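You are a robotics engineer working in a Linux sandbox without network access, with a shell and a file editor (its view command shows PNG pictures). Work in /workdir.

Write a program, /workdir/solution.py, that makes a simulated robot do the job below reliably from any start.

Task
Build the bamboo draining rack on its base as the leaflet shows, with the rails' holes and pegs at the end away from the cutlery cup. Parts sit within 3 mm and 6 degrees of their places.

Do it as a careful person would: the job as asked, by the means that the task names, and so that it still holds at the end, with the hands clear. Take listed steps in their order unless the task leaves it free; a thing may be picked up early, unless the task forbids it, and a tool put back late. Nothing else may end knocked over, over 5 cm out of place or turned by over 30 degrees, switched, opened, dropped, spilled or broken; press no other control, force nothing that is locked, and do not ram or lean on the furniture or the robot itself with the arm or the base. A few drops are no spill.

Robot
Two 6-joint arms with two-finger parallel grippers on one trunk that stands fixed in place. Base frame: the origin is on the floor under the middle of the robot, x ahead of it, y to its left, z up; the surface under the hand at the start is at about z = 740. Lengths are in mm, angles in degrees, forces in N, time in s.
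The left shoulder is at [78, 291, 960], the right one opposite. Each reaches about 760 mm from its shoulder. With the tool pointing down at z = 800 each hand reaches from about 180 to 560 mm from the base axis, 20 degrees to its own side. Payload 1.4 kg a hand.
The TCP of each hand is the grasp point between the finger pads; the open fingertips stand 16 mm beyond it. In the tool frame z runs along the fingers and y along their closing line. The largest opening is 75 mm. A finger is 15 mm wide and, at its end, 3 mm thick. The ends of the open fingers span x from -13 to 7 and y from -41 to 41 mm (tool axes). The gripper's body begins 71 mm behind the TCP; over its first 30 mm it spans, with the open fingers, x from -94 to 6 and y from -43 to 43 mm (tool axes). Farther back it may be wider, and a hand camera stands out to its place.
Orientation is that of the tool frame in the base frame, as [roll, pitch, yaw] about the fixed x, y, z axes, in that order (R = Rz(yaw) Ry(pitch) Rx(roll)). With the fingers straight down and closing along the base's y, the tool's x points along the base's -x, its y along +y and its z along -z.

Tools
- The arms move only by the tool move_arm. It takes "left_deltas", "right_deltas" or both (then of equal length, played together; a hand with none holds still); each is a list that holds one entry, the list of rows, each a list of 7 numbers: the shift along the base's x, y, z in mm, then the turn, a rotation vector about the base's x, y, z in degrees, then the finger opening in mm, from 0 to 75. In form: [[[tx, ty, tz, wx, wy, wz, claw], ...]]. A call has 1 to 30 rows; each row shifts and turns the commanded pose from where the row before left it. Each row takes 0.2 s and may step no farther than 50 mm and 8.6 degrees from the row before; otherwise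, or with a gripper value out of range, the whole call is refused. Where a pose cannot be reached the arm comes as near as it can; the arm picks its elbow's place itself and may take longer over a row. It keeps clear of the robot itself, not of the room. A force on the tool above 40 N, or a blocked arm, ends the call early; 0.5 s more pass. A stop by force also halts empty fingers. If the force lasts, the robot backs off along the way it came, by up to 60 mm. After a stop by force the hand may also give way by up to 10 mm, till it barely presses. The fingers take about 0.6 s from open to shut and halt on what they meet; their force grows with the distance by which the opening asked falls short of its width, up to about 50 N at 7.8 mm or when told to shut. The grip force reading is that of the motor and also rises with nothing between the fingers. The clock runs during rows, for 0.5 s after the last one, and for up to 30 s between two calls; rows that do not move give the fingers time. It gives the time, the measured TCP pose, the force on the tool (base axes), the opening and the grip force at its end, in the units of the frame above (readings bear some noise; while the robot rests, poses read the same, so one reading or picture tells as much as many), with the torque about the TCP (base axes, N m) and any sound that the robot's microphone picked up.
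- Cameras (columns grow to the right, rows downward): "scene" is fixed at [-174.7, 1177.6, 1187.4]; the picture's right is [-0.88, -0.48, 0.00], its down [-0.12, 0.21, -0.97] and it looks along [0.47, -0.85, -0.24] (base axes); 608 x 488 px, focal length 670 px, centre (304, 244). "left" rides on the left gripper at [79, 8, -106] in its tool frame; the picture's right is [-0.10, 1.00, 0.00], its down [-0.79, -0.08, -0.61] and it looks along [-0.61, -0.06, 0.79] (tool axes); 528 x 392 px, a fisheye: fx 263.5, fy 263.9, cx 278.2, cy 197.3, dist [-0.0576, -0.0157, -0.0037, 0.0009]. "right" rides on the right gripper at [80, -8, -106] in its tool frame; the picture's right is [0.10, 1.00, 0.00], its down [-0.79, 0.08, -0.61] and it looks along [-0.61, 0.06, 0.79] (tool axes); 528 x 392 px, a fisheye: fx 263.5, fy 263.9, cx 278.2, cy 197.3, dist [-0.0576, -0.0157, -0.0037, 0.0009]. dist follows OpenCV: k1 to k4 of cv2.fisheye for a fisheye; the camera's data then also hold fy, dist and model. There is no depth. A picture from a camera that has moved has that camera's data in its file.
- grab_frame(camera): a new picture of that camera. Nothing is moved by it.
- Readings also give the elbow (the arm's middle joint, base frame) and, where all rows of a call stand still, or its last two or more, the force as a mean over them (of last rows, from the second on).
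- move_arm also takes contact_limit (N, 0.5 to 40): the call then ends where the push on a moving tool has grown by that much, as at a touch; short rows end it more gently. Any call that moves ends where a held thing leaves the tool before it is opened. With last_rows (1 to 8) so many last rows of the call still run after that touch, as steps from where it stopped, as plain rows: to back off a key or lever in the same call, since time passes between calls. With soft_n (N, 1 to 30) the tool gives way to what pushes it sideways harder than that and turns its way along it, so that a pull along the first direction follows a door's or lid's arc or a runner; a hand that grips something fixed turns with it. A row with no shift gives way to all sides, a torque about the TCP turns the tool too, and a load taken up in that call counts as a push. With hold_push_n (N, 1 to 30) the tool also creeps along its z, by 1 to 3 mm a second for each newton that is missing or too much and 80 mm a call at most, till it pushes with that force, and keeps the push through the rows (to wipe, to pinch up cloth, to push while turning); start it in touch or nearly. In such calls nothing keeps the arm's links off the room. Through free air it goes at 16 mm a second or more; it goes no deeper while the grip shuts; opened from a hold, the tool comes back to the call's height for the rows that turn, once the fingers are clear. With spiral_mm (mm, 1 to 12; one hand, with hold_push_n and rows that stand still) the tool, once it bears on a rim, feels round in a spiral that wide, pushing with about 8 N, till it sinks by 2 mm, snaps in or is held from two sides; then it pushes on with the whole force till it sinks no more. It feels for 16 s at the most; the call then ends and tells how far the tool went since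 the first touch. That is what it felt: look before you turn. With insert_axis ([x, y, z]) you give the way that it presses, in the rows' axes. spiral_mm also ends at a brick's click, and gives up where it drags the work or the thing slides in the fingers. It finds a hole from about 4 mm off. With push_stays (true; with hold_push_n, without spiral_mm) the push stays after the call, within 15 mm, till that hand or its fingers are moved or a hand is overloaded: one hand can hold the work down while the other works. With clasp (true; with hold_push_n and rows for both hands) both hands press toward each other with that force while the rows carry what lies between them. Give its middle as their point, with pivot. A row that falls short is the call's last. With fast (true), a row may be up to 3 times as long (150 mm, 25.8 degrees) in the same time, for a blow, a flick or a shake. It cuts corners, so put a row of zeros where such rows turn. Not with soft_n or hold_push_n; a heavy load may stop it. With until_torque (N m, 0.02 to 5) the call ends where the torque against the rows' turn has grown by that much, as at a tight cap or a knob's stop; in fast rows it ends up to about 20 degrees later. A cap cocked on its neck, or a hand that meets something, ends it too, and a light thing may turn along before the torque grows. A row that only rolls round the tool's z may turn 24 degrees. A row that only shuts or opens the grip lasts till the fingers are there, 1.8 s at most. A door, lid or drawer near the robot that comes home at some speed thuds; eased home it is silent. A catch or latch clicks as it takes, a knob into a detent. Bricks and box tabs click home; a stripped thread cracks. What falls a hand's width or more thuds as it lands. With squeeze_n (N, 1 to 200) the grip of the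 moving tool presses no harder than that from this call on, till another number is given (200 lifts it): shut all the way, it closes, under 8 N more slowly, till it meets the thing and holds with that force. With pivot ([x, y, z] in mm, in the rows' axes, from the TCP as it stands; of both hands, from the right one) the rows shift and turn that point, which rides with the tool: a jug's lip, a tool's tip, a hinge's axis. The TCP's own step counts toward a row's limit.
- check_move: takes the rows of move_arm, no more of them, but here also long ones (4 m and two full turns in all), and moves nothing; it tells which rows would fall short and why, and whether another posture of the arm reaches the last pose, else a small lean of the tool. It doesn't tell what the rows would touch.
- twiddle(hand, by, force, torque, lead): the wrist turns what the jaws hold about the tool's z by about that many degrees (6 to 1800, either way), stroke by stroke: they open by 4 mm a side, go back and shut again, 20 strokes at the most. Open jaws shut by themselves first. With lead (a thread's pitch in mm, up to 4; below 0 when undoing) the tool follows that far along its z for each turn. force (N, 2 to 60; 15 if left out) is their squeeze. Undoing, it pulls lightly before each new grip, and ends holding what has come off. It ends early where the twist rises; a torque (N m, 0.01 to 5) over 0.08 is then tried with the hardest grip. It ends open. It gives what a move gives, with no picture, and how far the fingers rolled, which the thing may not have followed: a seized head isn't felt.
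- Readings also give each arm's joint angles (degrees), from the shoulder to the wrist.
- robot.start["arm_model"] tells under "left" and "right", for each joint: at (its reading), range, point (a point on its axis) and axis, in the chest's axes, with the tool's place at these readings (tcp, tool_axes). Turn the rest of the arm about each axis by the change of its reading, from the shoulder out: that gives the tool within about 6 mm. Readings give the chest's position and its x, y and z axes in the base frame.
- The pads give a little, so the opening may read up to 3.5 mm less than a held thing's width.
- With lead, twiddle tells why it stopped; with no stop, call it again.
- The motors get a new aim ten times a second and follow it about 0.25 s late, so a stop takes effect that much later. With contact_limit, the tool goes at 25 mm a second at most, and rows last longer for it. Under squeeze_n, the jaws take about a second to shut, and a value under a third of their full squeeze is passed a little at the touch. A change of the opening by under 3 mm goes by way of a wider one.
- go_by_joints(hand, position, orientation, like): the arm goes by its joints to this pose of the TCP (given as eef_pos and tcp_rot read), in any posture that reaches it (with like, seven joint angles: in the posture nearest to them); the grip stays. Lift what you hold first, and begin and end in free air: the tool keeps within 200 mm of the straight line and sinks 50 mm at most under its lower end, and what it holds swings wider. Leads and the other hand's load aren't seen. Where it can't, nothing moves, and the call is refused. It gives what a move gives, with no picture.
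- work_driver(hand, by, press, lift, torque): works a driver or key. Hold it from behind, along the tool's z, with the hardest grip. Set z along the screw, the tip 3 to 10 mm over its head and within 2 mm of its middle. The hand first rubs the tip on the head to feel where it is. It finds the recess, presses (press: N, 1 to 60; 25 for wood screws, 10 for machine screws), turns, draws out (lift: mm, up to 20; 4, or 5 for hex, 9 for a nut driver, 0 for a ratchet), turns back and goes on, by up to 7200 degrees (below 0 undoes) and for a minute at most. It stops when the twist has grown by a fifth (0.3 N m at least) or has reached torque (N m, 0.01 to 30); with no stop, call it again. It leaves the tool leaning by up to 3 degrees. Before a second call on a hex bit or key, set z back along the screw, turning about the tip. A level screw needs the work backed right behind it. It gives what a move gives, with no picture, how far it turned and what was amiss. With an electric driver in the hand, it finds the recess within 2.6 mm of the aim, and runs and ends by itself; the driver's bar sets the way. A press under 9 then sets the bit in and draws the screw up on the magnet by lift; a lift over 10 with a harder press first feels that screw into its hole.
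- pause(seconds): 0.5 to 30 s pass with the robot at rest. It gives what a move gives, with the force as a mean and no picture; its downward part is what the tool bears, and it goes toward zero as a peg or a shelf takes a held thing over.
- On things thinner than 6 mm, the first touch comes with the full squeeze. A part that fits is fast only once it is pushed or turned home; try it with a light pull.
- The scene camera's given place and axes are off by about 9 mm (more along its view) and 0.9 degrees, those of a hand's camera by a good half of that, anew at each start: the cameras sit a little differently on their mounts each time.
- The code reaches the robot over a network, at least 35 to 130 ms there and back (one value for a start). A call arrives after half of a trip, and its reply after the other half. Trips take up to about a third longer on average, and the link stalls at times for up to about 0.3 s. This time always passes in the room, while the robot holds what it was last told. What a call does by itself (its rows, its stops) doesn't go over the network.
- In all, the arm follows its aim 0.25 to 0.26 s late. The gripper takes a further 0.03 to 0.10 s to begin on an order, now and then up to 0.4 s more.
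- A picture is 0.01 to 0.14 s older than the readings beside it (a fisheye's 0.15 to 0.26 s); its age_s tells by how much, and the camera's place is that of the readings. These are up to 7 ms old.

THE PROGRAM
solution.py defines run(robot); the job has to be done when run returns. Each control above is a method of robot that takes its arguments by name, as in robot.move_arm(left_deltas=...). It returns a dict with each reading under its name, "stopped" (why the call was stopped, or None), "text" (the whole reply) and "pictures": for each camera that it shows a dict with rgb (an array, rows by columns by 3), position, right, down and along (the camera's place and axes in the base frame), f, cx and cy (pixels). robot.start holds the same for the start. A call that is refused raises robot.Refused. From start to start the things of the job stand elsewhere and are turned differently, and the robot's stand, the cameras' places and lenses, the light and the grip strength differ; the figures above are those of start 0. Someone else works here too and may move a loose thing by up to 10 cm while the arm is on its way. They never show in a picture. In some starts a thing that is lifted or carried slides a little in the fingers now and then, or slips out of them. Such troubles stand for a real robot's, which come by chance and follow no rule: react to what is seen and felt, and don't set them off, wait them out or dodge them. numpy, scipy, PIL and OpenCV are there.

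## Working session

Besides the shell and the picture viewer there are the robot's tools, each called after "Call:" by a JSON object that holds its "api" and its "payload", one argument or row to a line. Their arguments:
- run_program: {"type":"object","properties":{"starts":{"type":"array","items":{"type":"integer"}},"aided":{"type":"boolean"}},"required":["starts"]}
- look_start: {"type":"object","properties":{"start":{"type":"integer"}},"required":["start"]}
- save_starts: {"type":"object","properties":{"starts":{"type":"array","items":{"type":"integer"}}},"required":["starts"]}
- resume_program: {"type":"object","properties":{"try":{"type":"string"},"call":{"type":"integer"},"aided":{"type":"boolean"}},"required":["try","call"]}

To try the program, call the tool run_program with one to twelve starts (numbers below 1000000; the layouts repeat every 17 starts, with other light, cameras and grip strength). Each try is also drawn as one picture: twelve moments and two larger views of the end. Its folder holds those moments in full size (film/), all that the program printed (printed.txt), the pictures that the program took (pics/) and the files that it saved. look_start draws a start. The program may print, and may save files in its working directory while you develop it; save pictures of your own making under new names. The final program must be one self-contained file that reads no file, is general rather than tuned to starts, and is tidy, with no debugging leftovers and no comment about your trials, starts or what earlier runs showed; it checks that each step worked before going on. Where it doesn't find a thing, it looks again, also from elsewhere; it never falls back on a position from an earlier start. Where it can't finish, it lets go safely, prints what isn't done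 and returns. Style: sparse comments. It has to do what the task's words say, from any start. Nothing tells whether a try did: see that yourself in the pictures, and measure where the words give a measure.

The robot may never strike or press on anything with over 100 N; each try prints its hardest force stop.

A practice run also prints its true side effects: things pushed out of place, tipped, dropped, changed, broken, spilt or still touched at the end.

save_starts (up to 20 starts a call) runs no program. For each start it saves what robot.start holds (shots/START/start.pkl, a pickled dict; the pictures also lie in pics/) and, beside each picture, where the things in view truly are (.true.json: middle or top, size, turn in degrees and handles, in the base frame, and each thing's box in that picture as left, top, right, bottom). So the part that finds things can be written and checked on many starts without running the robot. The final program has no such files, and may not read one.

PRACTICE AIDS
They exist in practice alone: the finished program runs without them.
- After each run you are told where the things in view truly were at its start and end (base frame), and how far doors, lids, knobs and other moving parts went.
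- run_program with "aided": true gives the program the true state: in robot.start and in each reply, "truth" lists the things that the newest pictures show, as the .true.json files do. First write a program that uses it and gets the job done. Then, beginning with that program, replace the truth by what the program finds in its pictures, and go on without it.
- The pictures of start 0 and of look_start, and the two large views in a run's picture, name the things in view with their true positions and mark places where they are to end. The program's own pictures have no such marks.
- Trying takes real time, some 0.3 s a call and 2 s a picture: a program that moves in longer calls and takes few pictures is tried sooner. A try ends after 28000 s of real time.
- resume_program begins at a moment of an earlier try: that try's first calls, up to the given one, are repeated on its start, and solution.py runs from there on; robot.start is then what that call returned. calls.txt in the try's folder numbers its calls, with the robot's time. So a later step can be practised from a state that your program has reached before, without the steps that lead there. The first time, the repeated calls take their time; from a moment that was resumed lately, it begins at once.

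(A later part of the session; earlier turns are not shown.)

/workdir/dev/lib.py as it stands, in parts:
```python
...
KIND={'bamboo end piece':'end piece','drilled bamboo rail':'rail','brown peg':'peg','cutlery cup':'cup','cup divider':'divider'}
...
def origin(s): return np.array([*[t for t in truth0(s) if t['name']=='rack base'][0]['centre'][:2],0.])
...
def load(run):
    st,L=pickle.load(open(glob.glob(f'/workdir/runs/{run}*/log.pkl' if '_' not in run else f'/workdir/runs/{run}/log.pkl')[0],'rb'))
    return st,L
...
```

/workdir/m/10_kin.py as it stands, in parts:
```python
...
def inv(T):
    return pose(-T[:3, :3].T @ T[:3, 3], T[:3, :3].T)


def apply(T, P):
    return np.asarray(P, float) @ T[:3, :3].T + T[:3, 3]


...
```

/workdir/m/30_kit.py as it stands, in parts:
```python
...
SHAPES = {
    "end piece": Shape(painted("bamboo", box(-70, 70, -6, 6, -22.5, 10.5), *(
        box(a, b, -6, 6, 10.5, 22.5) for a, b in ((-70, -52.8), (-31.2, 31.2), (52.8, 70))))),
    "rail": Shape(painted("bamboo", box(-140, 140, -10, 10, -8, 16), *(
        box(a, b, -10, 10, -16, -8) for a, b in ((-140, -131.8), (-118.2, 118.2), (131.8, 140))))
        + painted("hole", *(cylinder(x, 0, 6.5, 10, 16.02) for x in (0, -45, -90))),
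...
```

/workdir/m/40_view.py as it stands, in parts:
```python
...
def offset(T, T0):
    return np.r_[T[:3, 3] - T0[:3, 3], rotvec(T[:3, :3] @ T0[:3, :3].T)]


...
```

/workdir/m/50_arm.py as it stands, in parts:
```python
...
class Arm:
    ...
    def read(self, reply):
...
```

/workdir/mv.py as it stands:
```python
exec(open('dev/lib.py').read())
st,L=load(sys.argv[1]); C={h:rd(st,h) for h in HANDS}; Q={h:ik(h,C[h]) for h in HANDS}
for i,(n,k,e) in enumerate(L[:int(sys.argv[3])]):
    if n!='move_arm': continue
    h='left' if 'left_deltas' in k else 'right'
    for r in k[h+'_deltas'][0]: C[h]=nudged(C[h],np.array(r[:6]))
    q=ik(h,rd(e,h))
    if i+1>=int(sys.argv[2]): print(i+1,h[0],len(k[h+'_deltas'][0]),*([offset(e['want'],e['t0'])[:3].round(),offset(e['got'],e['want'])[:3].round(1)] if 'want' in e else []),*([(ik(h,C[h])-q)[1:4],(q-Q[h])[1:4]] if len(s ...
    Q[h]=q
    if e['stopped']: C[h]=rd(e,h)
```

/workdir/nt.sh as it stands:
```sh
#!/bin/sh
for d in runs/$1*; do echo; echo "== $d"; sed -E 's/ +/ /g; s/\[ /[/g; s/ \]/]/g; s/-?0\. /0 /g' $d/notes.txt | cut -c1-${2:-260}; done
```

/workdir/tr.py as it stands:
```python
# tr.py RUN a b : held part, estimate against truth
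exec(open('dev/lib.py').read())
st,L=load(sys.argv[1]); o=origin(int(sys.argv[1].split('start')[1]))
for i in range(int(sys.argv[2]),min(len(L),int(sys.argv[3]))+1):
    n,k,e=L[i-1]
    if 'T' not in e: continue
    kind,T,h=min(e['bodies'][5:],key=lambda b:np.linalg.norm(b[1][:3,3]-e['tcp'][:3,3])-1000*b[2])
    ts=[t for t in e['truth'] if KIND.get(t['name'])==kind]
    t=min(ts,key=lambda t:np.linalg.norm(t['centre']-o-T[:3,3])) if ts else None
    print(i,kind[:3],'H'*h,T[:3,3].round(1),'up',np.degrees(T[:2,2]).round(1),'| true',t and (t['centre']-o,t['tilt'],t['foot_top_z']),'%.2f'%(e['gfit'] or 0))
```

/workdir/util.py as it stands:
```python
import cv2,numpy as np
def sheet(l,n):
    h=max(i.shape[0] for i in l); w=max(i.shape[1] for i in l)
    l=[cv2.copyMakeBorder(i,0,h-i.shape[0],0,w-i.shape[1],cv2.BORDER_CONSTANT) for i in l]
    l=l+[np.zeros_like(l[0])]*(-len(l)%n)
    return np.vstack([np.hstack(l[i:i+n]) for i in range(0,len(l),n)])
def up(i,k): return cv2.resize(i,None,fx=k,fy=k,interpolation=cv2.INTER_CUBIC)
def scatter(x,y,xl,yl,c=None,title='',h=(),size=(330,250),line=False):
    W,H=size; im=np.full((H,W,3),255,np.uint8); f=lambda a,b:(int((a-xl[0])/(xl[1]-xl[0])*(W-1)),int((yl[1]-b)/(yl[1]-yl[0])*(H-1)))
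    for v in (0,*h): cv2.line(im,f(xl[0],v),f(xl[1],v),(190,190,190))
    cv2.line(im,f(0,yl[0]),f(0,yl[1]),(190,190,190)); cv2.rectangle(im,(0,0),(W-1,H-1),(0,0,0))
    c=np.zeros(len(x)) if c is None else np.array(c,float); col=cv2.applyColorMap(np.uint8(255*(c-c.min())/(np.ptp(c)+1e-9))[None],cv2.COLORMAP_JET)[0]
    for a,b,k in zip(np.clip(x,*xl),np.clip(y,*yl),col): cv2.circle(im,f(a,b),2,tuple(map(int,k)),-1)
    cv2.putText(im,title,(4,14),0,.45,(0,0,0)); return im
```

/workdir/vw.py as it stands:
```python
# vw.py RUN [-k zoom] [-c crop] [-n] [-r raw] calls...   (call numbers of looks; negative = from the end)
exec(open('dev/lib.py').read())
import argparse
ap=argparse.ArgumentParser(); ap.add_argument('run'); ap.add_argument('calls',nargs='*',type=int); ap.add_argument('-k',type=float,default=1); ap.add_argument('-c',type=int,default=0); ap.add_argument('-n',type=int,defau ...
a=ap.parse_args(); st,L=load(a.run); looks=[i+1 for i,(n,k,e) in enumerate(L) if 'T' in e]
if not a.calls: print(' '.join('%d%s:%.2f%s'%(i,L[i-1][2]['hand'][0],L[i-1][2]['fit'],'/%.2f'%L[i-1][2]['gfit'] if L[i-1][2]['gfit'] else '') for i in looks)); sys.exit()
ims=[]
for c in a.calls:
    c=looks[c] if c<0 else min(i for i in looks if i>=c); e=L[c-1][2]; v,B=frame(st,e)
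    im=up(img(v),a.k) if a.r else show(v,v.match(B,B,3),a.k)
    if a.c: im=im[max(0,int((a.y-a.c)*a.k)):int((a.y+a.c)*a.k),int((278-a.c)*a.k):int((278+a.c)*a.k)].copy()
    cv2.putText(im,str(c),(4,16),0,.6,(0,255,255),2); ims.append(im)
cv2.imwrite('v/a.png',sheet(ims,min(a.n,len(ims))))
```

```bash
cd /workdir && ./nt.sh 012 330 | awk 'NR<=110' | grep -v '^$' | cut -c1-300
```

```text
== runs/012_start0
stock 8 missing [] 
@24 26s left end piece 12 l t20 y0>l t20 y0 *-2,-0 *0,-1 *0,1 *-0,0 *0,1 *1,0 *0,-0 *1,-2 *-1,-2 *1,-1 *-0,-1 *-1,-0 GRIP 68 [-0.2 0 0.2 -0.1 0.6 0.1] 0.32 *-0,1 *1,-2 *-1,-1 *2,1 
TROUBLE 77 the left end piece doesn't go in GRIP 80 [2.9 0 5.5 0 -1.7 0.] 0.51 stock 4 missing [] 
@87 159s *-0,1 EX True 0.55 [-0.8 0.3 0 0 0 -0.2] 
@98 177s right end piece 62.4 r t29 y2>r t29 y89 *-0,0 EX True 0.79 [0.3 0.7 0 0 0 -0.] 
@116 206s near rail 20 l t0 y-14>l t0 y-89 *-1,0 EX True 0.78 [-0.5 1. 0 0 0 -0.2] 
@134 235s far rail 20 l t9 y0>l t9 y-89 *0,3 EX True 0.78 [0 1.9 0 0 0 -0.2] 
@152 263s far peg 1 12 l t40 y-45>l t39 y-14 GRIP 161 [0 0 0 -0.1 0 0.] 0.2 GRIP 163 [-0.1 0 0 0 -0.1 -0.] 0.31 *3,1 *0,-2 
TROUBLE 171 the far peg 1 wasn't seen to sit home EX True 0.66 [1.7 0.3 -0.2 -0.1 0.3 0.] stock 4 missing [] 
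@180 310s far peg 2 12 r t49 y14>r t50 y44 
TROUBLE 182 the peg isn't where it was stock 4 missing [] 
@192 337s far peg 2 12 l t49 y-29>l t50 y-15 GRIP 201 [7.9 0.2 4.5 -0.3 4.2 0.2] 0.22 GRIP 203 [6.4 0.1 6.8 0 1.5 0.] 0.28 *-0,-2 
TROUBLE 209 the far peg 2 wasn't seen to sit home stock 4 missing ['peg'] stock 12 missing ['peg'] 
@236 409s far peg 2 12 r t49 y14>r t49 y44 GRIP 244 [-1.6 0.1 -1.1 -0.1 -1.1 0.1] 0.28 *0,1 *-0,-2 EX True 0.6 [0.6 -0.5 0.1 -0.1 0 -0.] 
@256 443s far peg 3 12 r t49 y0>r t50 y45 GRIP 266 [-0.2 0 0 0 -0.2 0.] 0.29 *1,1 *1,-1 
TROUBLE 276 the far peg 3 wasn't seen to sit home stock 4 missing ['end piece', 'rail', 'peg', 'divider'] stock 12 missing ['end piece', 'rail', 'peg'] 
@302 532s 
TROUBLE 302 no end piece was found EX True 0.52 [0.4 0.4 0 0 0 -0.1] stock 4 missing ['end piece', 'rail', 'peg'] EX True 0.49 [-0.2 0.6 0 0 0 -0.2] EX True 0.78 [-0.1 0.4 0 0 0 -0.] stock 12 missing ['peg'] 
@328 589s far rail 20 l t9 y-89>l t9 y-89 *-1,-0 *-1,-1 *-0,1 *-1,-0 *-1,0 *-2,-1 *-1,-0 *-1,2 *-1,-1 *-1,-1 GRIP 370 [-0.1 0.1 0 0 0.1 -0.] 0.34 *1,-1 *1,-1 GRIP 375 [-0.1 0 0.1 0 0.3 0.] 0.34 *-1,1 *-1,-0 GRIP 380 [0 0 0 0 0 -0.] 0.34 *0,-1 *-1,0 
TROUBLE 384 the far rail doesn't go in GRIP 389 [0 0 0 0 0.2 0.] 0.29 stock 4 missing ['peg'] GRIP 397 [0.2 -0.1 7.7 0 -4.3 0.1] 0.24 GRIP 399 [-0.1 -0.1 0.1 0.1 0.2 0.] 0.3 GRIP 401 [0.1 0.1 0.1 0 0.1 0.] 0.23 stock 12 missing ['peg'] 
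@412 736s *0,0 *-0,1 *-0,2 *-0,-0 *-2,-1 EX False 0.51 [-0.3 0.4 2.9 0.1 0.4 -0.2] 
TROUBLE 434 the far rail wasn't seen to sit home stock 4 missing ['peg'] stock 12 missing ['peg'] 
@462 826s far rail 20 l t9 y-89>l t9 y-89 *0,2 EX True 0.51 [-1.1 0.4 0 0 0 -0.4] 
@480 854s far peg 1 12 l t49 y-45>l t50 y-15 GRIP 489 [0 0.1 0 -0.1 0 0.] 0.25 GRIP 491 [0 0 0 0 0 -0.] 0.24 *6,-9 *7,-5 GRIP 496 [7.8 0.2 1.3 -0.1 6.8 0.] 0.24 *-0,2 *4,5 GRIP 502 [3.8 0.1 7.3 -0.2 -2.4 0.2] 0.26 *2,7 *5,8 GRIP 508 [-0.2 0 -0.1 -0.1 0 0.1] 0.32 *5,8 *2,8 *3,8 *4,2 GRIP 518 [1.9 0 1
TROUBLE 526 the far peg 1 wasn't seen to sit home EX True 0.72 [-0.1 -0.2 0.2 0.5 -0.2 -0.] EX True 0.68 [-0.2 0.3 1.3 -0.1 0.1 0.] stock 4 missing ['peg'] stock 12 missing ['peg'] 
@553 988s far peg 3 12 r t39 y45>r t40 y44 *0,-0 EX True 0.51 [0.6 -0.6 -0.5 0.2 -0.2 -0.] 
@570 1016s 
TROUBLE 570 no peg was found EX False 0.57 [-10.5 -0.8 0 0 -0.6 0.7] EX False 0.5 [-11.6 2.1 13.1 1.8 -1.4 -0.1] stock 4 missing ['peg', 'divider'] stock 12 missing ['peg'] 
@596 1061s near rail 20 r t31 y89>r t29 y89 
TROUBLE 598 the rail isn't where it was EX True 0.75 [0.4 -1.2 0 0 0 -0.3] stock 4 missing ['peg'] stock 12 missing ['peg'] 
@625 1116s far rail 20 l t0 y-89>l t0 y-89 
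TROUBLE 628 the rail isn't where it was EX True 0.68 [1.3 -1.7 0 0 0 -0.4] EX True 0.56 [-0.8 -0.2 0.4 -0.2 -0.3 0.] EX True 0.4 [-0.5 0 0.1 -0.3 0 -0.] EX True 0.57 [-0.2 -0.2 0.2 -0.2 0.5 -0.] stock 4 missing ['peg', 'divider'] stock 12 missing ['peg'] 
@656 1178s 
TROUBLE 656 no peg was found stock 4 missing ['peg'] stock 12 missing ['peg'] 
@682 1223s 
TROUBLE 682 no peg was found 
OPEN: ['near peg 1', 'near peg 2', 'near peg 3', 'cup', 'divider'] 
== runs/012_start12
stock 8 missing [] 
@24 26s right end piece 62.4 r t0 y89>r t0 y89 
TROUBLE 32 the end piece slipped out of the right hand stock 4 missing [] 
@42 85s right end piece 62.4 r t0 y90>r t0 y90 *0,-1 EX True 0.78 [0 -0.1 0 0 0 0.2] 
@60 123s left end piece 12 r t-39 y-96>r t-12 y-53>l t67 y-53>l t40 y0 GRIP 85 [3.2 0 3.2 0 5.8 -0.] 0.36 *0,-2 *4,-0 *4,0 *1,-1 *2,0 *1,-1 *4,-2 *-0,-0 *3,-2 *3,-1 *2,-0 *1,1 *2,1 *1,1 *1,-0 *2,0 
TROUBLE 125 the left end piece doesn't go in GRIP 128 [-2.8 0 -2.9 0 -6.2 0.] 0.55 stock 4 missing [] 
@135 272s GRIP 140 [0.5 0 -0.8 0 0.2 0.] 0.31 *1,0 *1,-1 *1,-1 *2,-1 GRIP 150 [0 0 0 0 0.1 0.] 0.35 *1,-2 *2,-1 GRIP 155 [0 0 0 0 0.1 0.] 0.26 *2,-1 *2,-1 GRIP 160 [0 0 0 0 -0.1 -0.] 0.28 *1,-1 *2,-1 GRIP 165 [0 0 0 0 0 0.] 0.31 *2,-1 *2,-2 GRIP 170 [0 0 0 0 0 -0.] 0.3 *2,-1 *3,-1 GRIP 175 [0 0 0 0 
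TROUBLE 179 the left end piece doesn't go in stock 4 missing [] 
@189 378s GRIP 194 [0 0 0 0 0 -0.] 0.31 *1,0 *1,1 GRIP 199 [0 0 0 0 0 0.] 0.31 *1,1 *1,1 *1,-0 *1,-0 *1,-1 *1,-1 *1,-1 *1,-2 *1,-1 *1,-2 GRIP 224 [0 0 0 0 0.1 0.] 0.31 *1,-1 *1,-2 GRIP 229 [0.2 0 -0.4 0 -0.1 0.] 0.32 *1,-1 *1,-1 
TROUBLE 233 the left end piece doesn't go in GRIP 236 [-0.1 0 1. 0 2.1 -0.] 0.49 stock 4 missing [] 
@243 483s *2,0 *3,1 *2,1 *1,-0 *1,-1 *1,0 *2,-1 *2,-1 *1,-0 *1,-0 *3,1 *1,-2 *2,-1 *1,-0 *2,-1 *2,-1 
TROUBLE 287 the left end piece doesn't go in GRIP 290 [-0.2 0 -0.2 0 -2.4 -0.] 0.52 stock 4 missing [] 
@297 589s *0,1 *7,-3 *-1,0 *-1,1 *-1,2 *-0,2 *-0,1 *0,1 *9,-5 *6,-2 *1,-0 *-0,0 *1,-1 *1,-1 *1,-1 *-2,1 
TROUBLE 341 the left end piece doesn't go in stock 4 missing [] 
@351 695s GRIP 356 [0 0 -0.5 0 0 0.] 0.31 *-0,1 *1,1 *0,-0 *1,1 *1,0 *1,-0 *1,-0 *1,-0 *1,-0 *1,-0 *-2,2 *-2,0 *8,-4 *4,-0 *-0,1 *-1,1 
TROUBLE 397 the left end piece doesn't go in stock 4 missing [] 
@407 805s *-0,1 *9,-5 *-0,0 *-0,-1 GRIP 424 [0 0 0 0 0 -0.] 0.29 *1,0 *2,-0 *1,-1 *1,-1 *-0,-0 *1,0 GRIP 439 [-0.1 0 -0.1 0 -0.4 -0.] 0.3 *7,-2 *1,-1 *4,-2 *4,-2 *4,-2 *2,-2 
TROUBLE 453 the left end piece doesn't go in stock 4 missing [] 
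@463 913s GRIP 466 [1.2 0 2.6 0 3.1 0.] 0.44 *1,1 *3,1 *2,0 *1,-1 *1,-0 *3,1 *2,-1 *1,-0 *3,-1 *-0,-1 *1,-2 *2,-2 *2,-1 *1,-1 *4,-1 *1,-2 
TROUBLE 508 the left end piece doesn't go in GRIP 511 [-0.9 0 -2.6 0 -3.9 -0.] 0.5 stock 4 missing [] 
@518 1021s *0,1 *0,-0 *1,-0 *1,-0 GRIP 534 [2. 0 1. 0 3.1 0.] 0.51 *3,-2 *3,-1 *3,-1 *1,-0 *4,0 *2,-1 *2,-1 *1,0 *3,1 *2,0 *3,-1 *1,-1 
TROUBLE 563 the left end piece doesn't go in GRIP 566 [-1.1 0 -2.2 0 -3.9 0.] 0.5 stock 4 missing [] 
@573 1131s GRIP 576 [1.1 0 1.8 0 3.3 0.] 0.5 *-0,1 *2,-0 *4,0 *3,-1 *2,-1 *-0,-1 *3,-2 *1,-2 *3,-1 *1,-1 *4,-1 *2,-2 *2,-1 *2,-0 *3,-0 *3,-2 
TROUBLE 618 the left end piece doesn't go in GRIP 621 [-0.7 0 -3.1 0 -3.9 0.] 0.55 stock 4 missing [] 
@628 1240s GRIP 633 [-0.2 0 -0.2 0 -0.3 0.] 0.22 *1,0 *1,1 *0,0 *1,-1 *1,-1 *1,-1 *0,-2 *1,-1 GRIP 653 [0.1 0 0.1 0 0.2 -0.] 0.33 *-0,-1 *0,-1 *0,-1 *-0,-1 GRIP 663 [0.1 0 0.1 0 0.2 -0.] 0.3 *-1,-1 *-1,-1 *-0,-1 *-0,-1 
TROUBLE 672 the left end piece doesn't go in GRIP 677 [-2. 0 -1.9 -0.1 -2.5 -0.1] 0.64 stock 4 missing [] 
@682 1343s GRIP 685 [1.1 0 1. 0 3.2 0.] 0.32 *9,-1 *2,1 GRIP 692 [0.2 0 0.2 0 -0.2 -0.] 0.32 *-0,1 *-1,0 *-1,1 *-0,1 GRIP 703 [-1.1 0 -0.7 0 0.7 0.] 0.35 *-1,2 *-1,1 *-1,2 *-1,1 *-2,-0 *-1,1 *-2,1 *-1,1 *-1,1 *-0,1 
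TROUBLE 727 the left end piece doesn't go in stock 4 missing [] 
@737 1451s *7,-4 *0,1 *0,1 *0,1 *0,1 *-0,0 *-1,1 *-1,1 *-1,1 *-1,1 GRIP 768 [-0.1 0 -0.1 0 0 0.] 0.27 *-1,0 *-2,-1 *-1,0 *2,0 *3,-1 *4,-0 
TROUBLE 782 the left end piece doesn't go in 
OPEN: ['left end piece', 'far rail', 'near rail', 'far peg 1', 'far peg 2', 'far peg 3', 'near peg 1', 'near peg 2', 'near peg 3', 'cup', 'divider'] 
== runs/012_start3
stock 8 missing [] 
@24 24s right end piece 12 r t0 y105>r t0 y0 GRIP 36 [0 0 0.3 0.1 -0.1 0.1] 0.35 *1,-0 EX True 0.52 [0.9 0.3 0 0 0 0.] 
@42 78s left end piece 17.2 r t0 y-73>r t20 y107>l t-1 y-163>l t0 y0 GRIP 68 [0 0 0.1 0.1 -0.1 0.] 0.27 GRIP 70 [0 0 0.1 0 -0.1 -0.] 0.26 *-1,-1 EX True 0.56 [-0.5 0.4 0 0 0 -0.] 
@76 144s near rail 20 l t0 y0>l t0 y-89 *-0,2 EX True 0.75 [-0.1 1.1 0 0 0 -0.1] 
@93 168s far rail 20 l t-19 y-9>l t-19 y90 *0,1 EX True 0.67 [0 0.7 0 0 0 -0.2] 
@110 195s far peg 1 12 l t40 y-45>l t40 y-14 GRIP 120 [0.1 0 0.1 0 0 -0.] 0.2 *1,-0 
TROUBLE 128 the far peg 1 wasn't seen to sit home EX True 0.63 [1.6 -0.5 0.3 -0.2 0.3 -0.] stock 4 missing [] 
@137 242s far peg 2 12 r t39 y14>r t40 y44 *0,-1 EX True 0.74 [1.1 -1. -0.6 -0.4 0.5 -0.] 
@155 269s far peg 3 12 r t29 y15>r t30 y44 GRIP 162 [-3.5 -0.1 -2.1 0.2 0.3 -0.1] 0.67 *0,-0 *1,-0 GRIP 171 [-3.2 0.1 -0.9 -0.1 0.4 0.1] 0.56 *-1,-0 EX True 0.64 [-0.3 0.4 0.5 -0.9 0.7 -0.] 
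@177 302s near peg 1 12 r t29 y14>r t29 y60 *1,-0 EX True 0.7 [0.7 -0.4 -0.6 0.2 0.2 0.] 
@194 327s near peg 2 12 r t29 y0>r t30 y60 *0,-1 EX True 0.59 [0.7 -0.4 -0.5 0 0.1 0.] 
@212 354s near peg 3 12 r t19 y15>r t20 y74 *1,1 *-1,1 *0,-0 EX True 0.72 [0 0.1 -0.1 -0.4 0.3 -0.] 
@234 387s cup 52 r t0 y90>r t0 y90 *-0,-1 *-0,-0 *-1,-1 *0,0 *-1,0 *1,-0 *-2,-1 *-1,-1 *-1,-1 *-2,0 *-2,-0 *-0,1 *0,-2 *0,-1 *-1,-1 *-2,-0 
TROUBLE 284 the cup doesn't go in stock 4 missing [] 
@295 500s *-1,-1 *-1,0 *-2,0 *-1,0 *-2,-0 *-1,-0 *-1,0 *1,-1 *-1,-1 *-1,-1 *-2,-1 *-2,-0 *-1,0 *-1,-1 *-1,-0 *-0,1 
TROUBLE 339 the cup doesn't go in stock 4 missing [] 
@350 606s *-1,-1 *-1,-0 *-2,-1 *-1,-1 *-1,0 *-2,1 *-1,-0 *-2,-0 *-1,-1 *-1,-0 *-1,-1 *-2,0 *-1,0 *-1,-0 *-0,-1 *-1,-1 
TROUBLE 394 the cup doesn't go in stock 4 missing [] 
@406 716s *-1,0 *-1,-0 *-2,-1 *-2,-0 *-2,-1 *-1,-1 *-0,0 *-1,-0 *-1,0 *-1,-1 *-2,0 *-1,-0 *-0,0 *-1,-0 *1,-0 *-2,2 EX True 0.78 [-0.3 1.1 0 0 0 -0.4] 
@454 800s divider 3 r t19 y90>r t20 y0 
TROUBLE 456 the divider isn't where it was stock 4 missing ['divider'] stock 12 missing ['divider'] 
@483 848s 
TROUBLE 483 no divider was found stock 4 missing [] 
@492 868s divider 3 r t20 y89>r t20 y0 
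TROUBLE 495 the divider isn't where it was stock 4 missing ['divider'] stock 12 missing ['divider'] 
@522 923s 
TROUBLE 522 no divider was found stock 4 missing [] 
@531 943s divider 3 r t20 y89>r t20 y0 
TROUBLE 534 the divider isn't where it was stock 4 missing ['divider'] stock 12 missing ['divider'] 
@561 998s 
TROUBLE 561 no divider was found stock 4 missing [] 
@570 1018s divider 3 r t20 y89>r t20 y0 
TROUBLE 573 the divider isn't where it was stock 4 missing ['divider'] stock 12 missing ['divider'] 
@600 1073s 
TROUBLE 600 no divider was found stock 4 missing [] 
@609 1093s divider 3 r t20 y89>r t20 y0 
```

```bash
cd /workdir && python tr.py 012_start0 25 97 | awk 'NR%2==1 || NR>13'; python mv.py 012_start0 37 56; python tr.py 012_start12 80 145 | awk 'NR%2==1'
```

```text
27 end  [ -86.3 -224.2  774.5] up [-0.1  0. ] | true (array([ -86., -224.,  774.]), 0, [752.0, 797.0]) 0.00
32 end H [ -87.4 -219.7  802.8] up [ 1. -1.] | true (array([ -88., -220.,  803.]), 1, [779.0, 826.0]) 0.69
36 end H [ -1.2 124.9 796.5] up [ 0.2 -0.2] | true (array([ -2., 124., 797.]), 1, [774.0, 820.0]) 0.41
47 end H [  0.5 124.4 788.9] up [-0.1  0.1] | true (array([ -1., 125., 789.]), 1, [766.0, 812.0]) 0.36
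57 end H [ -3.  125.  792.6] up [0.2 0.1] | true (array([ -4., 125., 793.]), 1, [769.0, 817.0]) 0.40
68 end H [  1.2 125.8 787. ] up [ 0.7 -0. ] | true (array([  0., 125., 787.]), 2, [763.0, 812.0]) 0.32
80 end H [ -7.2 133.8 918.7] up [ 13.1 -13.4] | true (array([ -6., 134., 918.]), 20, [873.0, 962.0]) 0.51
82 end H [-10.4 119.8 917.5] up [16.  10.9] | true (array([-10., 120., 917.]), 20, [872.0, 962.0]) 0.68
85 rai  [-20.2 210.3 768.7] up [0.  0.1] | true (array([-20., 210., 768.]), 0, [752.0, 784.0]) 0.00
87 rai  [-20.2 210.3 768.7] up [0.  0.1] | true (array([-20., 210., 768.]), 0, [752.0, 784.0]) 0.00
90 end H [ -2.  127.1 803.1] up [0.4 0.2] | true (array([ -2., 127., 803.]), 1, [780.0, 827.0]) 0.56
92 end H [ -1.5 125.7 796. ] up [0.2 0.1] | true (array([ -2., 126., 796.]), 1, [773.0, 820.0]) 0.46
37 l 10 [  2.   1. -14.] [-1.7 -0.3  6.3] 11.2 
38 l 5 [2. 0. 6.] [-4.1 -0.  -4.1] 11.2 
39 l 10 [  4.   0. -10.] [ 0.  -1.   4.3] 11.2 
40 l 6 [  0.  -0. -12.] [-0.   0.7 11.1] 11.2 
41 l 5 [-0.  0.  6.] [ 0.3 -0.3 -0.8] 11.2 
43 l 9 [  1.  -0. -13.] [0.1 1.1 7.7] 11.2 
44 l 5 [-0. -2.  6.] [-0.9  0.6 -0.6] 11.2 
45 l 9 [  1.  -1. -13.] [-0.1  0.3  7.6] 11.2 
46 l 5 [-0. -1.  6.] [ 0.4 -0.2 -1.8] 11.2 
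48 l 9 [ -0.  -1. -12.] [0.5 1.3 8.1] 11.2 
49 l 5 [-0. -2.  6.] [-1.1 -0.5 -0. ] 11.2 
50 l 9 [  1.   1. -14.] [0.9 0.  7.7] 11.2 
51 l 5 [-1.  0.  7.] [1.7 0.1 0.7] 11.2 
53 l 10 [ -2.   0. -15.] [ 0.3 -0.2  7.3] 11.2 
54 l 5 [-1.  2.  7.] [ 0.9 -1.8 -1.9] 11.2 
55 l 9 [ -1.   2. -12.] [ 0.7 -1.6  7.5] 11.2 
56 l 5 [-1.  2.  7.] [-2.3 -1.3  0.8] 11.2 
81 end H [-63.8 -62.4 856. ] up [-27.4  12. ] | true (array([-63., -63., 855.]), 32, [804.0, 907.0]) 0.51
85 end H [ -4.3 127.  787.2] up [ 6.7 -0.8] | true (array([ -4., 126., 794.]), 1, [771.0, 817.0]) 0.36
96 end H [ -0.8 126.9 792. ] up [-0.  -0.2] | true (array([ -2., 126., 799.]), 6, [769.0, 829.0]) 0.45
106 end H [ -0.3 126.9 790.2] up [ 0.3 -0.1] | true (array([ -1., 126., 797.]), 6, [767.0, 826.0]) 0.59
116 end H [ -2.4 124.7 791.8] up [0. 0.] | true (array([ -3., 125., 798.]), 6, [768.0, 828.0]) 0.44
128 end H [-22.4 115.1 907.6] up [ 21.7 -29.6] | true (array([-23., 115., 907.]), 40, [845.0, 969.0]) 0.55
133 rai  [-20.3 210.3 768.8] up [-0.   0.1] | true (array([-20., 210., 768.]), 0, [752.0, 784.0]) 0.00
138 end H [ -4.4 125.5 802.3] up [ 0.9 -0. ] | true (array([ -5., 126., 801.]), 1, [778.0, 825.0]) 0.39
145 end H [ -0.4 125.5 797.4] up [-0.1  0.2] | true (array([  0., 124., 796.]), 0, [774.0, 819.0]) 0.36
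```

```bash
cd /workdir && cat > tr.py <<'E'
# tr.py RUN a b [step]: held part, estimate against truth
exec(open('dev/lib.py').read())
st,L=load(sys.argv[1]); o=origin(int(sys.argv[1].split('start')[1]))
I=[i for i in range(int(sys.argv[2]),min(len(L),int(sys.argv[3]))+1) if 'T' in L[i-1][2]]
f=lambda v,d=1:' '.join('%.*f'%(d,x) for x in v)
for i in I[::int((sys.argv+[1])[4])]:
    n,k,e=L[i-1]
    kind,T,h=min(e['bodies'][5:],key=lambda b:np.linalg.norm(b[1][:3,3]-e['tcp'][:3,3])-1000*b[2])
    ts=[t for t in e['truth'] or [] if KIND.get(t['name'])==kind]
    t=min(ts,key=lambda t:np.linalg.norm(t['centre']-o-T[:3,3])) if ts else None
    print(i,kind[:3],'H'*h,f(T[:3,3]),'up',f(np.degrees(T[:2,2])),'yaw %.1f'%np.degrees(np.arctan2(T[1,0],T[0,0])),'|',t and f(t['centre']-o,0)+' t%d y%d foot %d'%(t['tilt'],t['yaw'],t['foot_top_z'][0]),'%.2f %.2f'%(e['fit'],e['gfit'] or 0))
E
python tr.py 012_start0 33 75; python tr.py 012_start12 138 175;  python tr.py 012_start3 238 282; python vw.py 012_start12 140 150 -k 1.5; cp v/a.png v/b.png; python vw.py 012_start3 246 252 -k 1.5; python -c "
import cv2,numpy as np; cv2.imwrite('v/a.png',np.vstack([cv2.imread('v/b.png'),cv2.imread('v/a.png')]))"
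```

```text
34 end H 1.0 124.3 804.8 up -0.2 -0.2 yaw 0.1 | 0 124 805 t0 y0 foot 783 0.60 0.43
36 end H -1.2 124.9 796.5 up 0.2 -0.2 yaw -0.1 | -2 124 797 t1 y0 foot 774 0.58 0.41
42 end H 0.1 125.6 789.7 up 0.0 -0.1 yaw -0.3 | -1 125 790 t1 y0 foot 767 0.57 0.42
47 end H 0.5 124.4 788.9 up -0.1 0.1 yaw 0.1 | -1 125 789 t1 y0 foot 766 0.56 0.36
52 end H 1.2 124.1 792.2 up -0.6 -0.0 yaw -0.2 | 0 124 792 t0 y0 foot 770 0.57 0.38
57 end H -3.0 125.0 792.6 up 0.2 0.1 yaw -0.5 | -4 125 793 t1 y0 foot 769 0.56 0.40
62 end H -0.2 126.1 793.9 up 0.5 0.1 yaw 0.0 | -1 126 794 t1 y0 foot 770 0.59 0.43
68 end H 1.2 125.8 787.0 up 0.7 -0.0 yaw -0.1 | 0 125 787 t2 y0 foot 763 0.58 0.32
73 end H -0.5 126.4 792.6 up 0.5 0.1 yaw -0.3 | -2 126 793 t1 y0 foot 769 0.59 0.42
138 end H -4.4 125.5 802.3 up 0.9 -0.0 yaw -0.3 | -5 126 801 t1 y0 foot 778 0.56 0.39
140 end H -3.6 125.4 794.5 up 0.8 -0.2 yaw -0.3 | -3 126 793 t1 y0 foot 770 0.54 0.31
145 end H -0.4 125.5 797.4 up -0.1 0.2 yaw -0.2 | 0 124 796 t0 y0 foot 774 0.54 0.36
150 end H 0.4 126.7 797.6 up -0.3 -0.1 yaw -0.0 | 0 125 797 t1 y0 foot 774 0.54 0.35
155 end H -1.4 128.0 794.6 up 0.3 -0.1 yaw -0.0 | -1 127 794 t0 y0 foot 771 0.55 0.26
160 end H -1.1 128.7 795.6 up 0.1 -0.3 yaw -0.1 | -1 127 795 t0 y0 foot 772 0.54 0.28
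165 end H -0.7 128.1 796.8 up -0.0 0.1 yaw 0.2 | -1 126 796 t1 y0 foot 773 0.55 0.31
170 end H 0.6 128.6 796.4 up -0.2 0.1 yaw -0.0 | 1 127 796 t1 y0 foot 772 0.55 0.30
175 end H -1.0 128.2 797.2 up 0.0 0.2 yaw 0.3 | -1 127 796 t1 y0 foot 773 0.56 0.26
238 cup  -110.7 -325.1 794.4 up -0.0 -0.0 yaw 90.1 | -110 -325 794 t0 y-90 foot 752 0.63 0.00
241 cup H -109.5 -322.1 830.6 up -0.8 -1.9 yaw 90.0 | -109 -324 832 t1 y-90 foot 789 0.64 0.63
243 cup H -0.4 -69.6 821.2 up 0.2 0.6 yaw 90.2 | 0 -73 822 t2 y-90 foot 778 0.47 0.56
245 cup H -1.7 -68.6 811.4 up 0.3 0.3 yaw 90.3 | -1 -72 812 t2 y-90 foot 769 0.49 0.56
250 cup H 2.4 -65.6 813.9 up -0.2 -0.2 yaw 90.6 | 2 -68 815 t1 y-90 foot 772 0.49 0.58
255 cup H 2.7 -66.5 813.8 up -0.3 -0.3 yaw 90.1 | 2 -69 814 t1 y-90 foot 770 0.49 0.58
260 cup H 0.3 -67.1 816.8 up -0.5 -0.3 yaw 90.1 | 0 -70 818 t1 y-90 foot 774 0.50 0.57
265 cup H -1.4 -68.0 814.9 up -0.1 0.2 yaw 90.2 | -1 -71 816 t1 y-90 foot 772 0.50 0.55
270 cup H -1.0 -68.3 814.6 up 0.2 0.1 yaw 89.9 | -1 -70 815 t1 y-90 foot 772 0.49 0.57
275 cup H 3.8 -67.4 815.1 up -0.4 -0.5 yaw 89.9 | 4 -70 816 t1 y-90 foot 773 0.49 0.55
280 cup H 2.7 -66.3 815.2 up -0.3 -0.5 yaw 90.4 | 3 -69 816 t1 y-90 foot 773 0.50 0.57
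```

View /workdir/v/a.png

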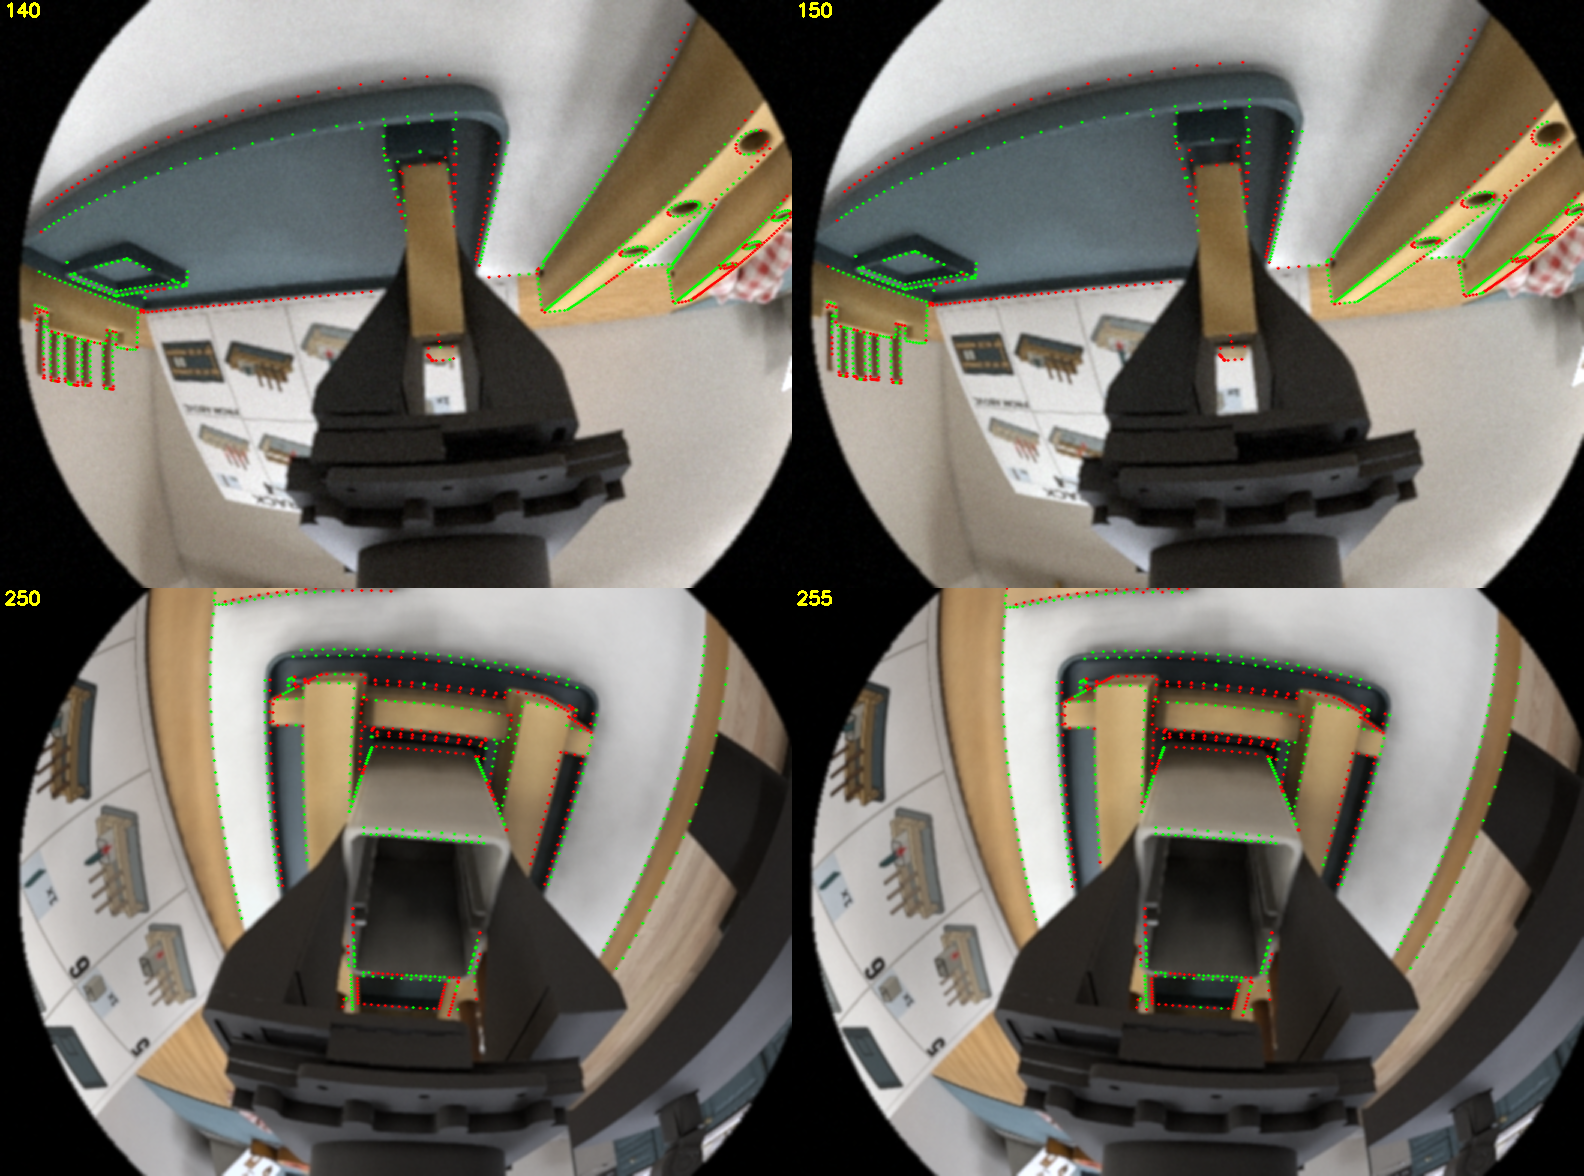

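```bash
cd /workdir && cat > pk.py <<'E'
# pk.py RUN a b : est pose of the held part after each move
exec(open('dev/lib.py').read())
st,L=load(sys.argv[1]); G=None; f=lambda v,d=1:' '.join('%.*f'%(d,x) for x in v)
for i,(n,k,e) in enumerate(L[:int(sys.argv[3])]):
    if 'T' in e:
        H=[(kd,T) for kd,T,h in e['bodies'] if h]; B=e['bodies'][0][1]
        if H: G=inv(e['tcp'])@H[0][1]; lo=SHAPES[H[0][0]].lo[2]
    if i+1>=int(sys.argv[2]) and 'want' in e and e['want'][2,3]<e['t0'][2,3]:
        T=inv(B)@e['got']@G; W=inv(B)@e['want']@G
        print(i+1,'want',f(apply(W,(0,0,lo))),'| got',f(apply(T,(0,0,lo))),'up',f(np.degrees(T[:2,2])),'yaw %.1f'%np.degrees(np.arctan2(T[1,0],T[0,0])),'F',f(e[e['hand']+'_ft_force'],0),'base',f(offset(B,np.eye(4))[[0,1,5]]))
E
python pk.py 012_start12 139 176; python pk.py 012_start0 35 95
```

```text
139 want 0.0 125.0 774.0 | got -3.0 125.7 771.9 up 0.6 -0.2 yaw -0.2 F -0 0 2 base -0.2 -0.3 -0.2
141 want -0.0 125.0 760.0 | got 1.7 125.3 766.9 up -0.7 0.2 yaw 0.2 F -5 2 7 base -0.2 -0.3 -0.2
143 want -0.3 125.0 759.8 | got 0.6 124.5 766.9 up -0.5 0.0 yaw 0.0 F -3 2 6 base -0.2 -0.3 -0.2
146 want -0.5 125.2 759.5 | got 0.6 123.7 767.1 up -1.0 0.2 yaw -0.2 F -3 2 6 base 0.9 0.8 -0.0
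148 want -0.5 125.5 760.0 | got 1.5 124.4 767.0 up -0.9 0.1 yaw 0.1 F -2 1 6 base 0.9 0.8 -0.0
151 want -0.5 125.5 760.0 | got 0.9 123.5 767.0 up -0.9 0.2 yaw -0.1 F -4 2 6 base 1.0 1.1 -0.0
153 want -0.5 125.5 760.0 | got 2.1 124.7 767.0 up -1.1 0.4 yaw 0.3 F -5 3 6 base 1.0 1.1 -0.0
156 want -0.5 125.5 760.0 | got 1.9 124.4 766.9 up -0.9 0.4 yaw 0.1 F -4 2 6 base 0.9 0.8 -0.1
158 want -0.5 125.5 760.0 | got 2.1 124.3 766.9 up -0.9 0.4 yaw 0.1 F -4 3 6 base 0.9 0.8 -0.1
161 want -0.5 125.5 760.0 | got 0.8 123.9 767.1 up -0.7 0.4 yaw 0.0 F -2 1 6 base 1.3 1.2 0.0
163 want -0.5 125.5 759.9 | got 1.7 124.6 767.0 up -0.9 0.4 yaw -0.0 F -1 1 7 base 1.3 1.2 0.0
166 want -0.5 125.5 760.0 | got 1.8 124.5 767.1 up -1.0 0.5 yaw -0.0 F -2 0 6 base 1.2 1.4 -0.0
168 want -0.5 125.5 760.0 | got 1.3 123.2 767.1 up -0.8 0.6 yaw -0.1 F -2 1 5 base 1.2 1.4 -0.0
171 want -0.5 125.5 760.0 | got 1.8 124.2 767.1 up -0.8 0.6 yaw 0.1 F -5 2 5 base 1.5 1.3 0.0
173 want -0.5 125.5 760.0 | got 3.1 124.0 767.3 up -1.0 0.4 yaw -0.1 F 0 0 5 base 1.5 1.3 0.0
176 want -0.5 125.5 760.0 | got 0.8 124.7 767.0 up -0.8 0.5 yaw -0.1 F -2 0 7 base 1.0 0.7 -0.1
35 want 0.0 125.0 774.0 | got -1.7 124.4 773.7 up 0.4 -0.2 yaw 0.1 F -0 -0 2 base 0.3 0.6 -0.1
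37 want 0.0 125.0 760.0 | got -1.8 124.8 766.2 up 0.1 -0.2 yaw 0.0 F -1 -1 6 base 0.2 0.6 -0.1
39 want 0.3 125.0 758.4 | got 0.4 124.0 762.7 up -0.4 -0.0 yaw -0.2 F -3 0 4 base 0.2 0.6 -0.1
40 want 0.4 124.0 751.0 | got 0.5 124.8 762.1 up -0.3 -0.0 yaw 0.0 F -7 1 7 base 0.2 0.6 -0.1
43 want 0.2 125.0 754.4 | got 0.3 126.1 762.2 up -0.1 0.0 yaw 0.2 F -4 0 6 base 0.1 0.4 -0.1
45 want 0.2 124.5 754.3 | got 0.2 124.8 761.9 up -0.2 0.0 yaw -0.1 F -3 1 6 base 0.1 0.4 -0.1
48 want -0.2 124.0 754.2 | got 0.3 125.3 762.3 up -0.2 0.1 yaw 0.1 F -3 1 6 base 0.1 -0.1 -0.1
50 want -0.2 123.8 754.6 | got 0.8 123.9 762.4 up -0.4 -0.3 yaw -0.0 F -1 1 5 base 0.1 -0.1 -0.1
53 want -0.7 124.0 754.9 | got -0.2 123.8 762.3 up -0.6 -0.2 yaw -0.1 F -4 2 5 base 0.0 0.5 -0.1
55 want -1.0 126.0 755.1 | got -0.1 124.4 762.6 up -0.5 -0.0 yaw -0.1 F -1 1 5 base 0.0 0.5 -0.1
58 want -1.0 126.0 755.2 | got -1.6 124.3 765.9 up -0.0 0.2 yaw 0.0 F -2 0 7 base 0.3 0.4 -0.1
60 want -1.0 126.2 758.0 | got 0.0 125.3 763.1 up -0.4 0.2 yaw 0.1 F -2 0 4 base 0.3 0.4 -0.1
63 want -1.0 126.2 755.5 | got -1.3 124.7 765.1 up -0.4 0.3 yaw -0.3 F -4 1 7 base 0.2 0.4 -0.0
65 want 1.7 125.2 757.6 | got 0.7 125.2 762.9 up 0.0 0.1 yaw -0.0 F 1 0 5 base 0.2 0.4 -0.0
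66 want 0.7 125.2 751.0 | got 0.8 124.8 762.2 up -0.1 0.1 yaw -0.1 F 1 1 10 base 0.2 0.4 -0.0
69 want 1.7 125.2 754.3 | got 1.5 126.4 762.9 up -0.0 0.2 yaw 0.1 F 2 -1 6 base 0.2 0.6 -0.1
71 want -1.0 126.5 754.9 | got 0.3 124.3 762.6 up -0.4 0.2 yaw -0.1 F 0 0 5 base 0.2 0.6 -0.1
74 want -1.0 126.5 755.1 | got -1.6 125.6 766.1 up 0.0 0.2 yaw -0.1 F -1 -0 7 base 0.2 0.8 -0.1
76 want -0.8 126.7 758.2 | got 1.0 127.3 766.6 up -0.6 0.0 yaw 0.2 F -6 2 6 base 0.2 0.8 -0.1
81 want -16.4 119.0 897.3 | got -16.0 115.7 896.4 up 15.8 10.9 yaw 34.8 F 3 -1 -0 base -1.1 -0.0 -0.2
84 want -98.7 56.9 834.3 | got -99.3 54.5 833.0 up -22.8 -17.2 yaw 36.3 F -2 -5 1 base -0.4 0.2 -0.2
89 want -0.0 125.0 783.0 | got -1.7 126.4 780.8 up 0.5 0.1 yaw 0.2 F -2 2 3 base -0.6 0.5 -0.1
91 want -0.0 125.0 774.0 | got -1.8 125.2 773.6 up 0.3 0.1 yaw 0.1 F -1 0 1 base -0.4 0.4 -0.2
93 want 0.0 125.0 760.0 | got 0.0 125.7 761.3 up -0.1 0.1 yaw 0.1 F 0 -0 2 base -0.3 0.2 -0.2
94 want 0.0 125.7 751.0 | got 0.1 125.0 756.6 up -0.3 0.1 yaw -0.0 F -3 1 5 base -0.3 0.2 -0.2
```

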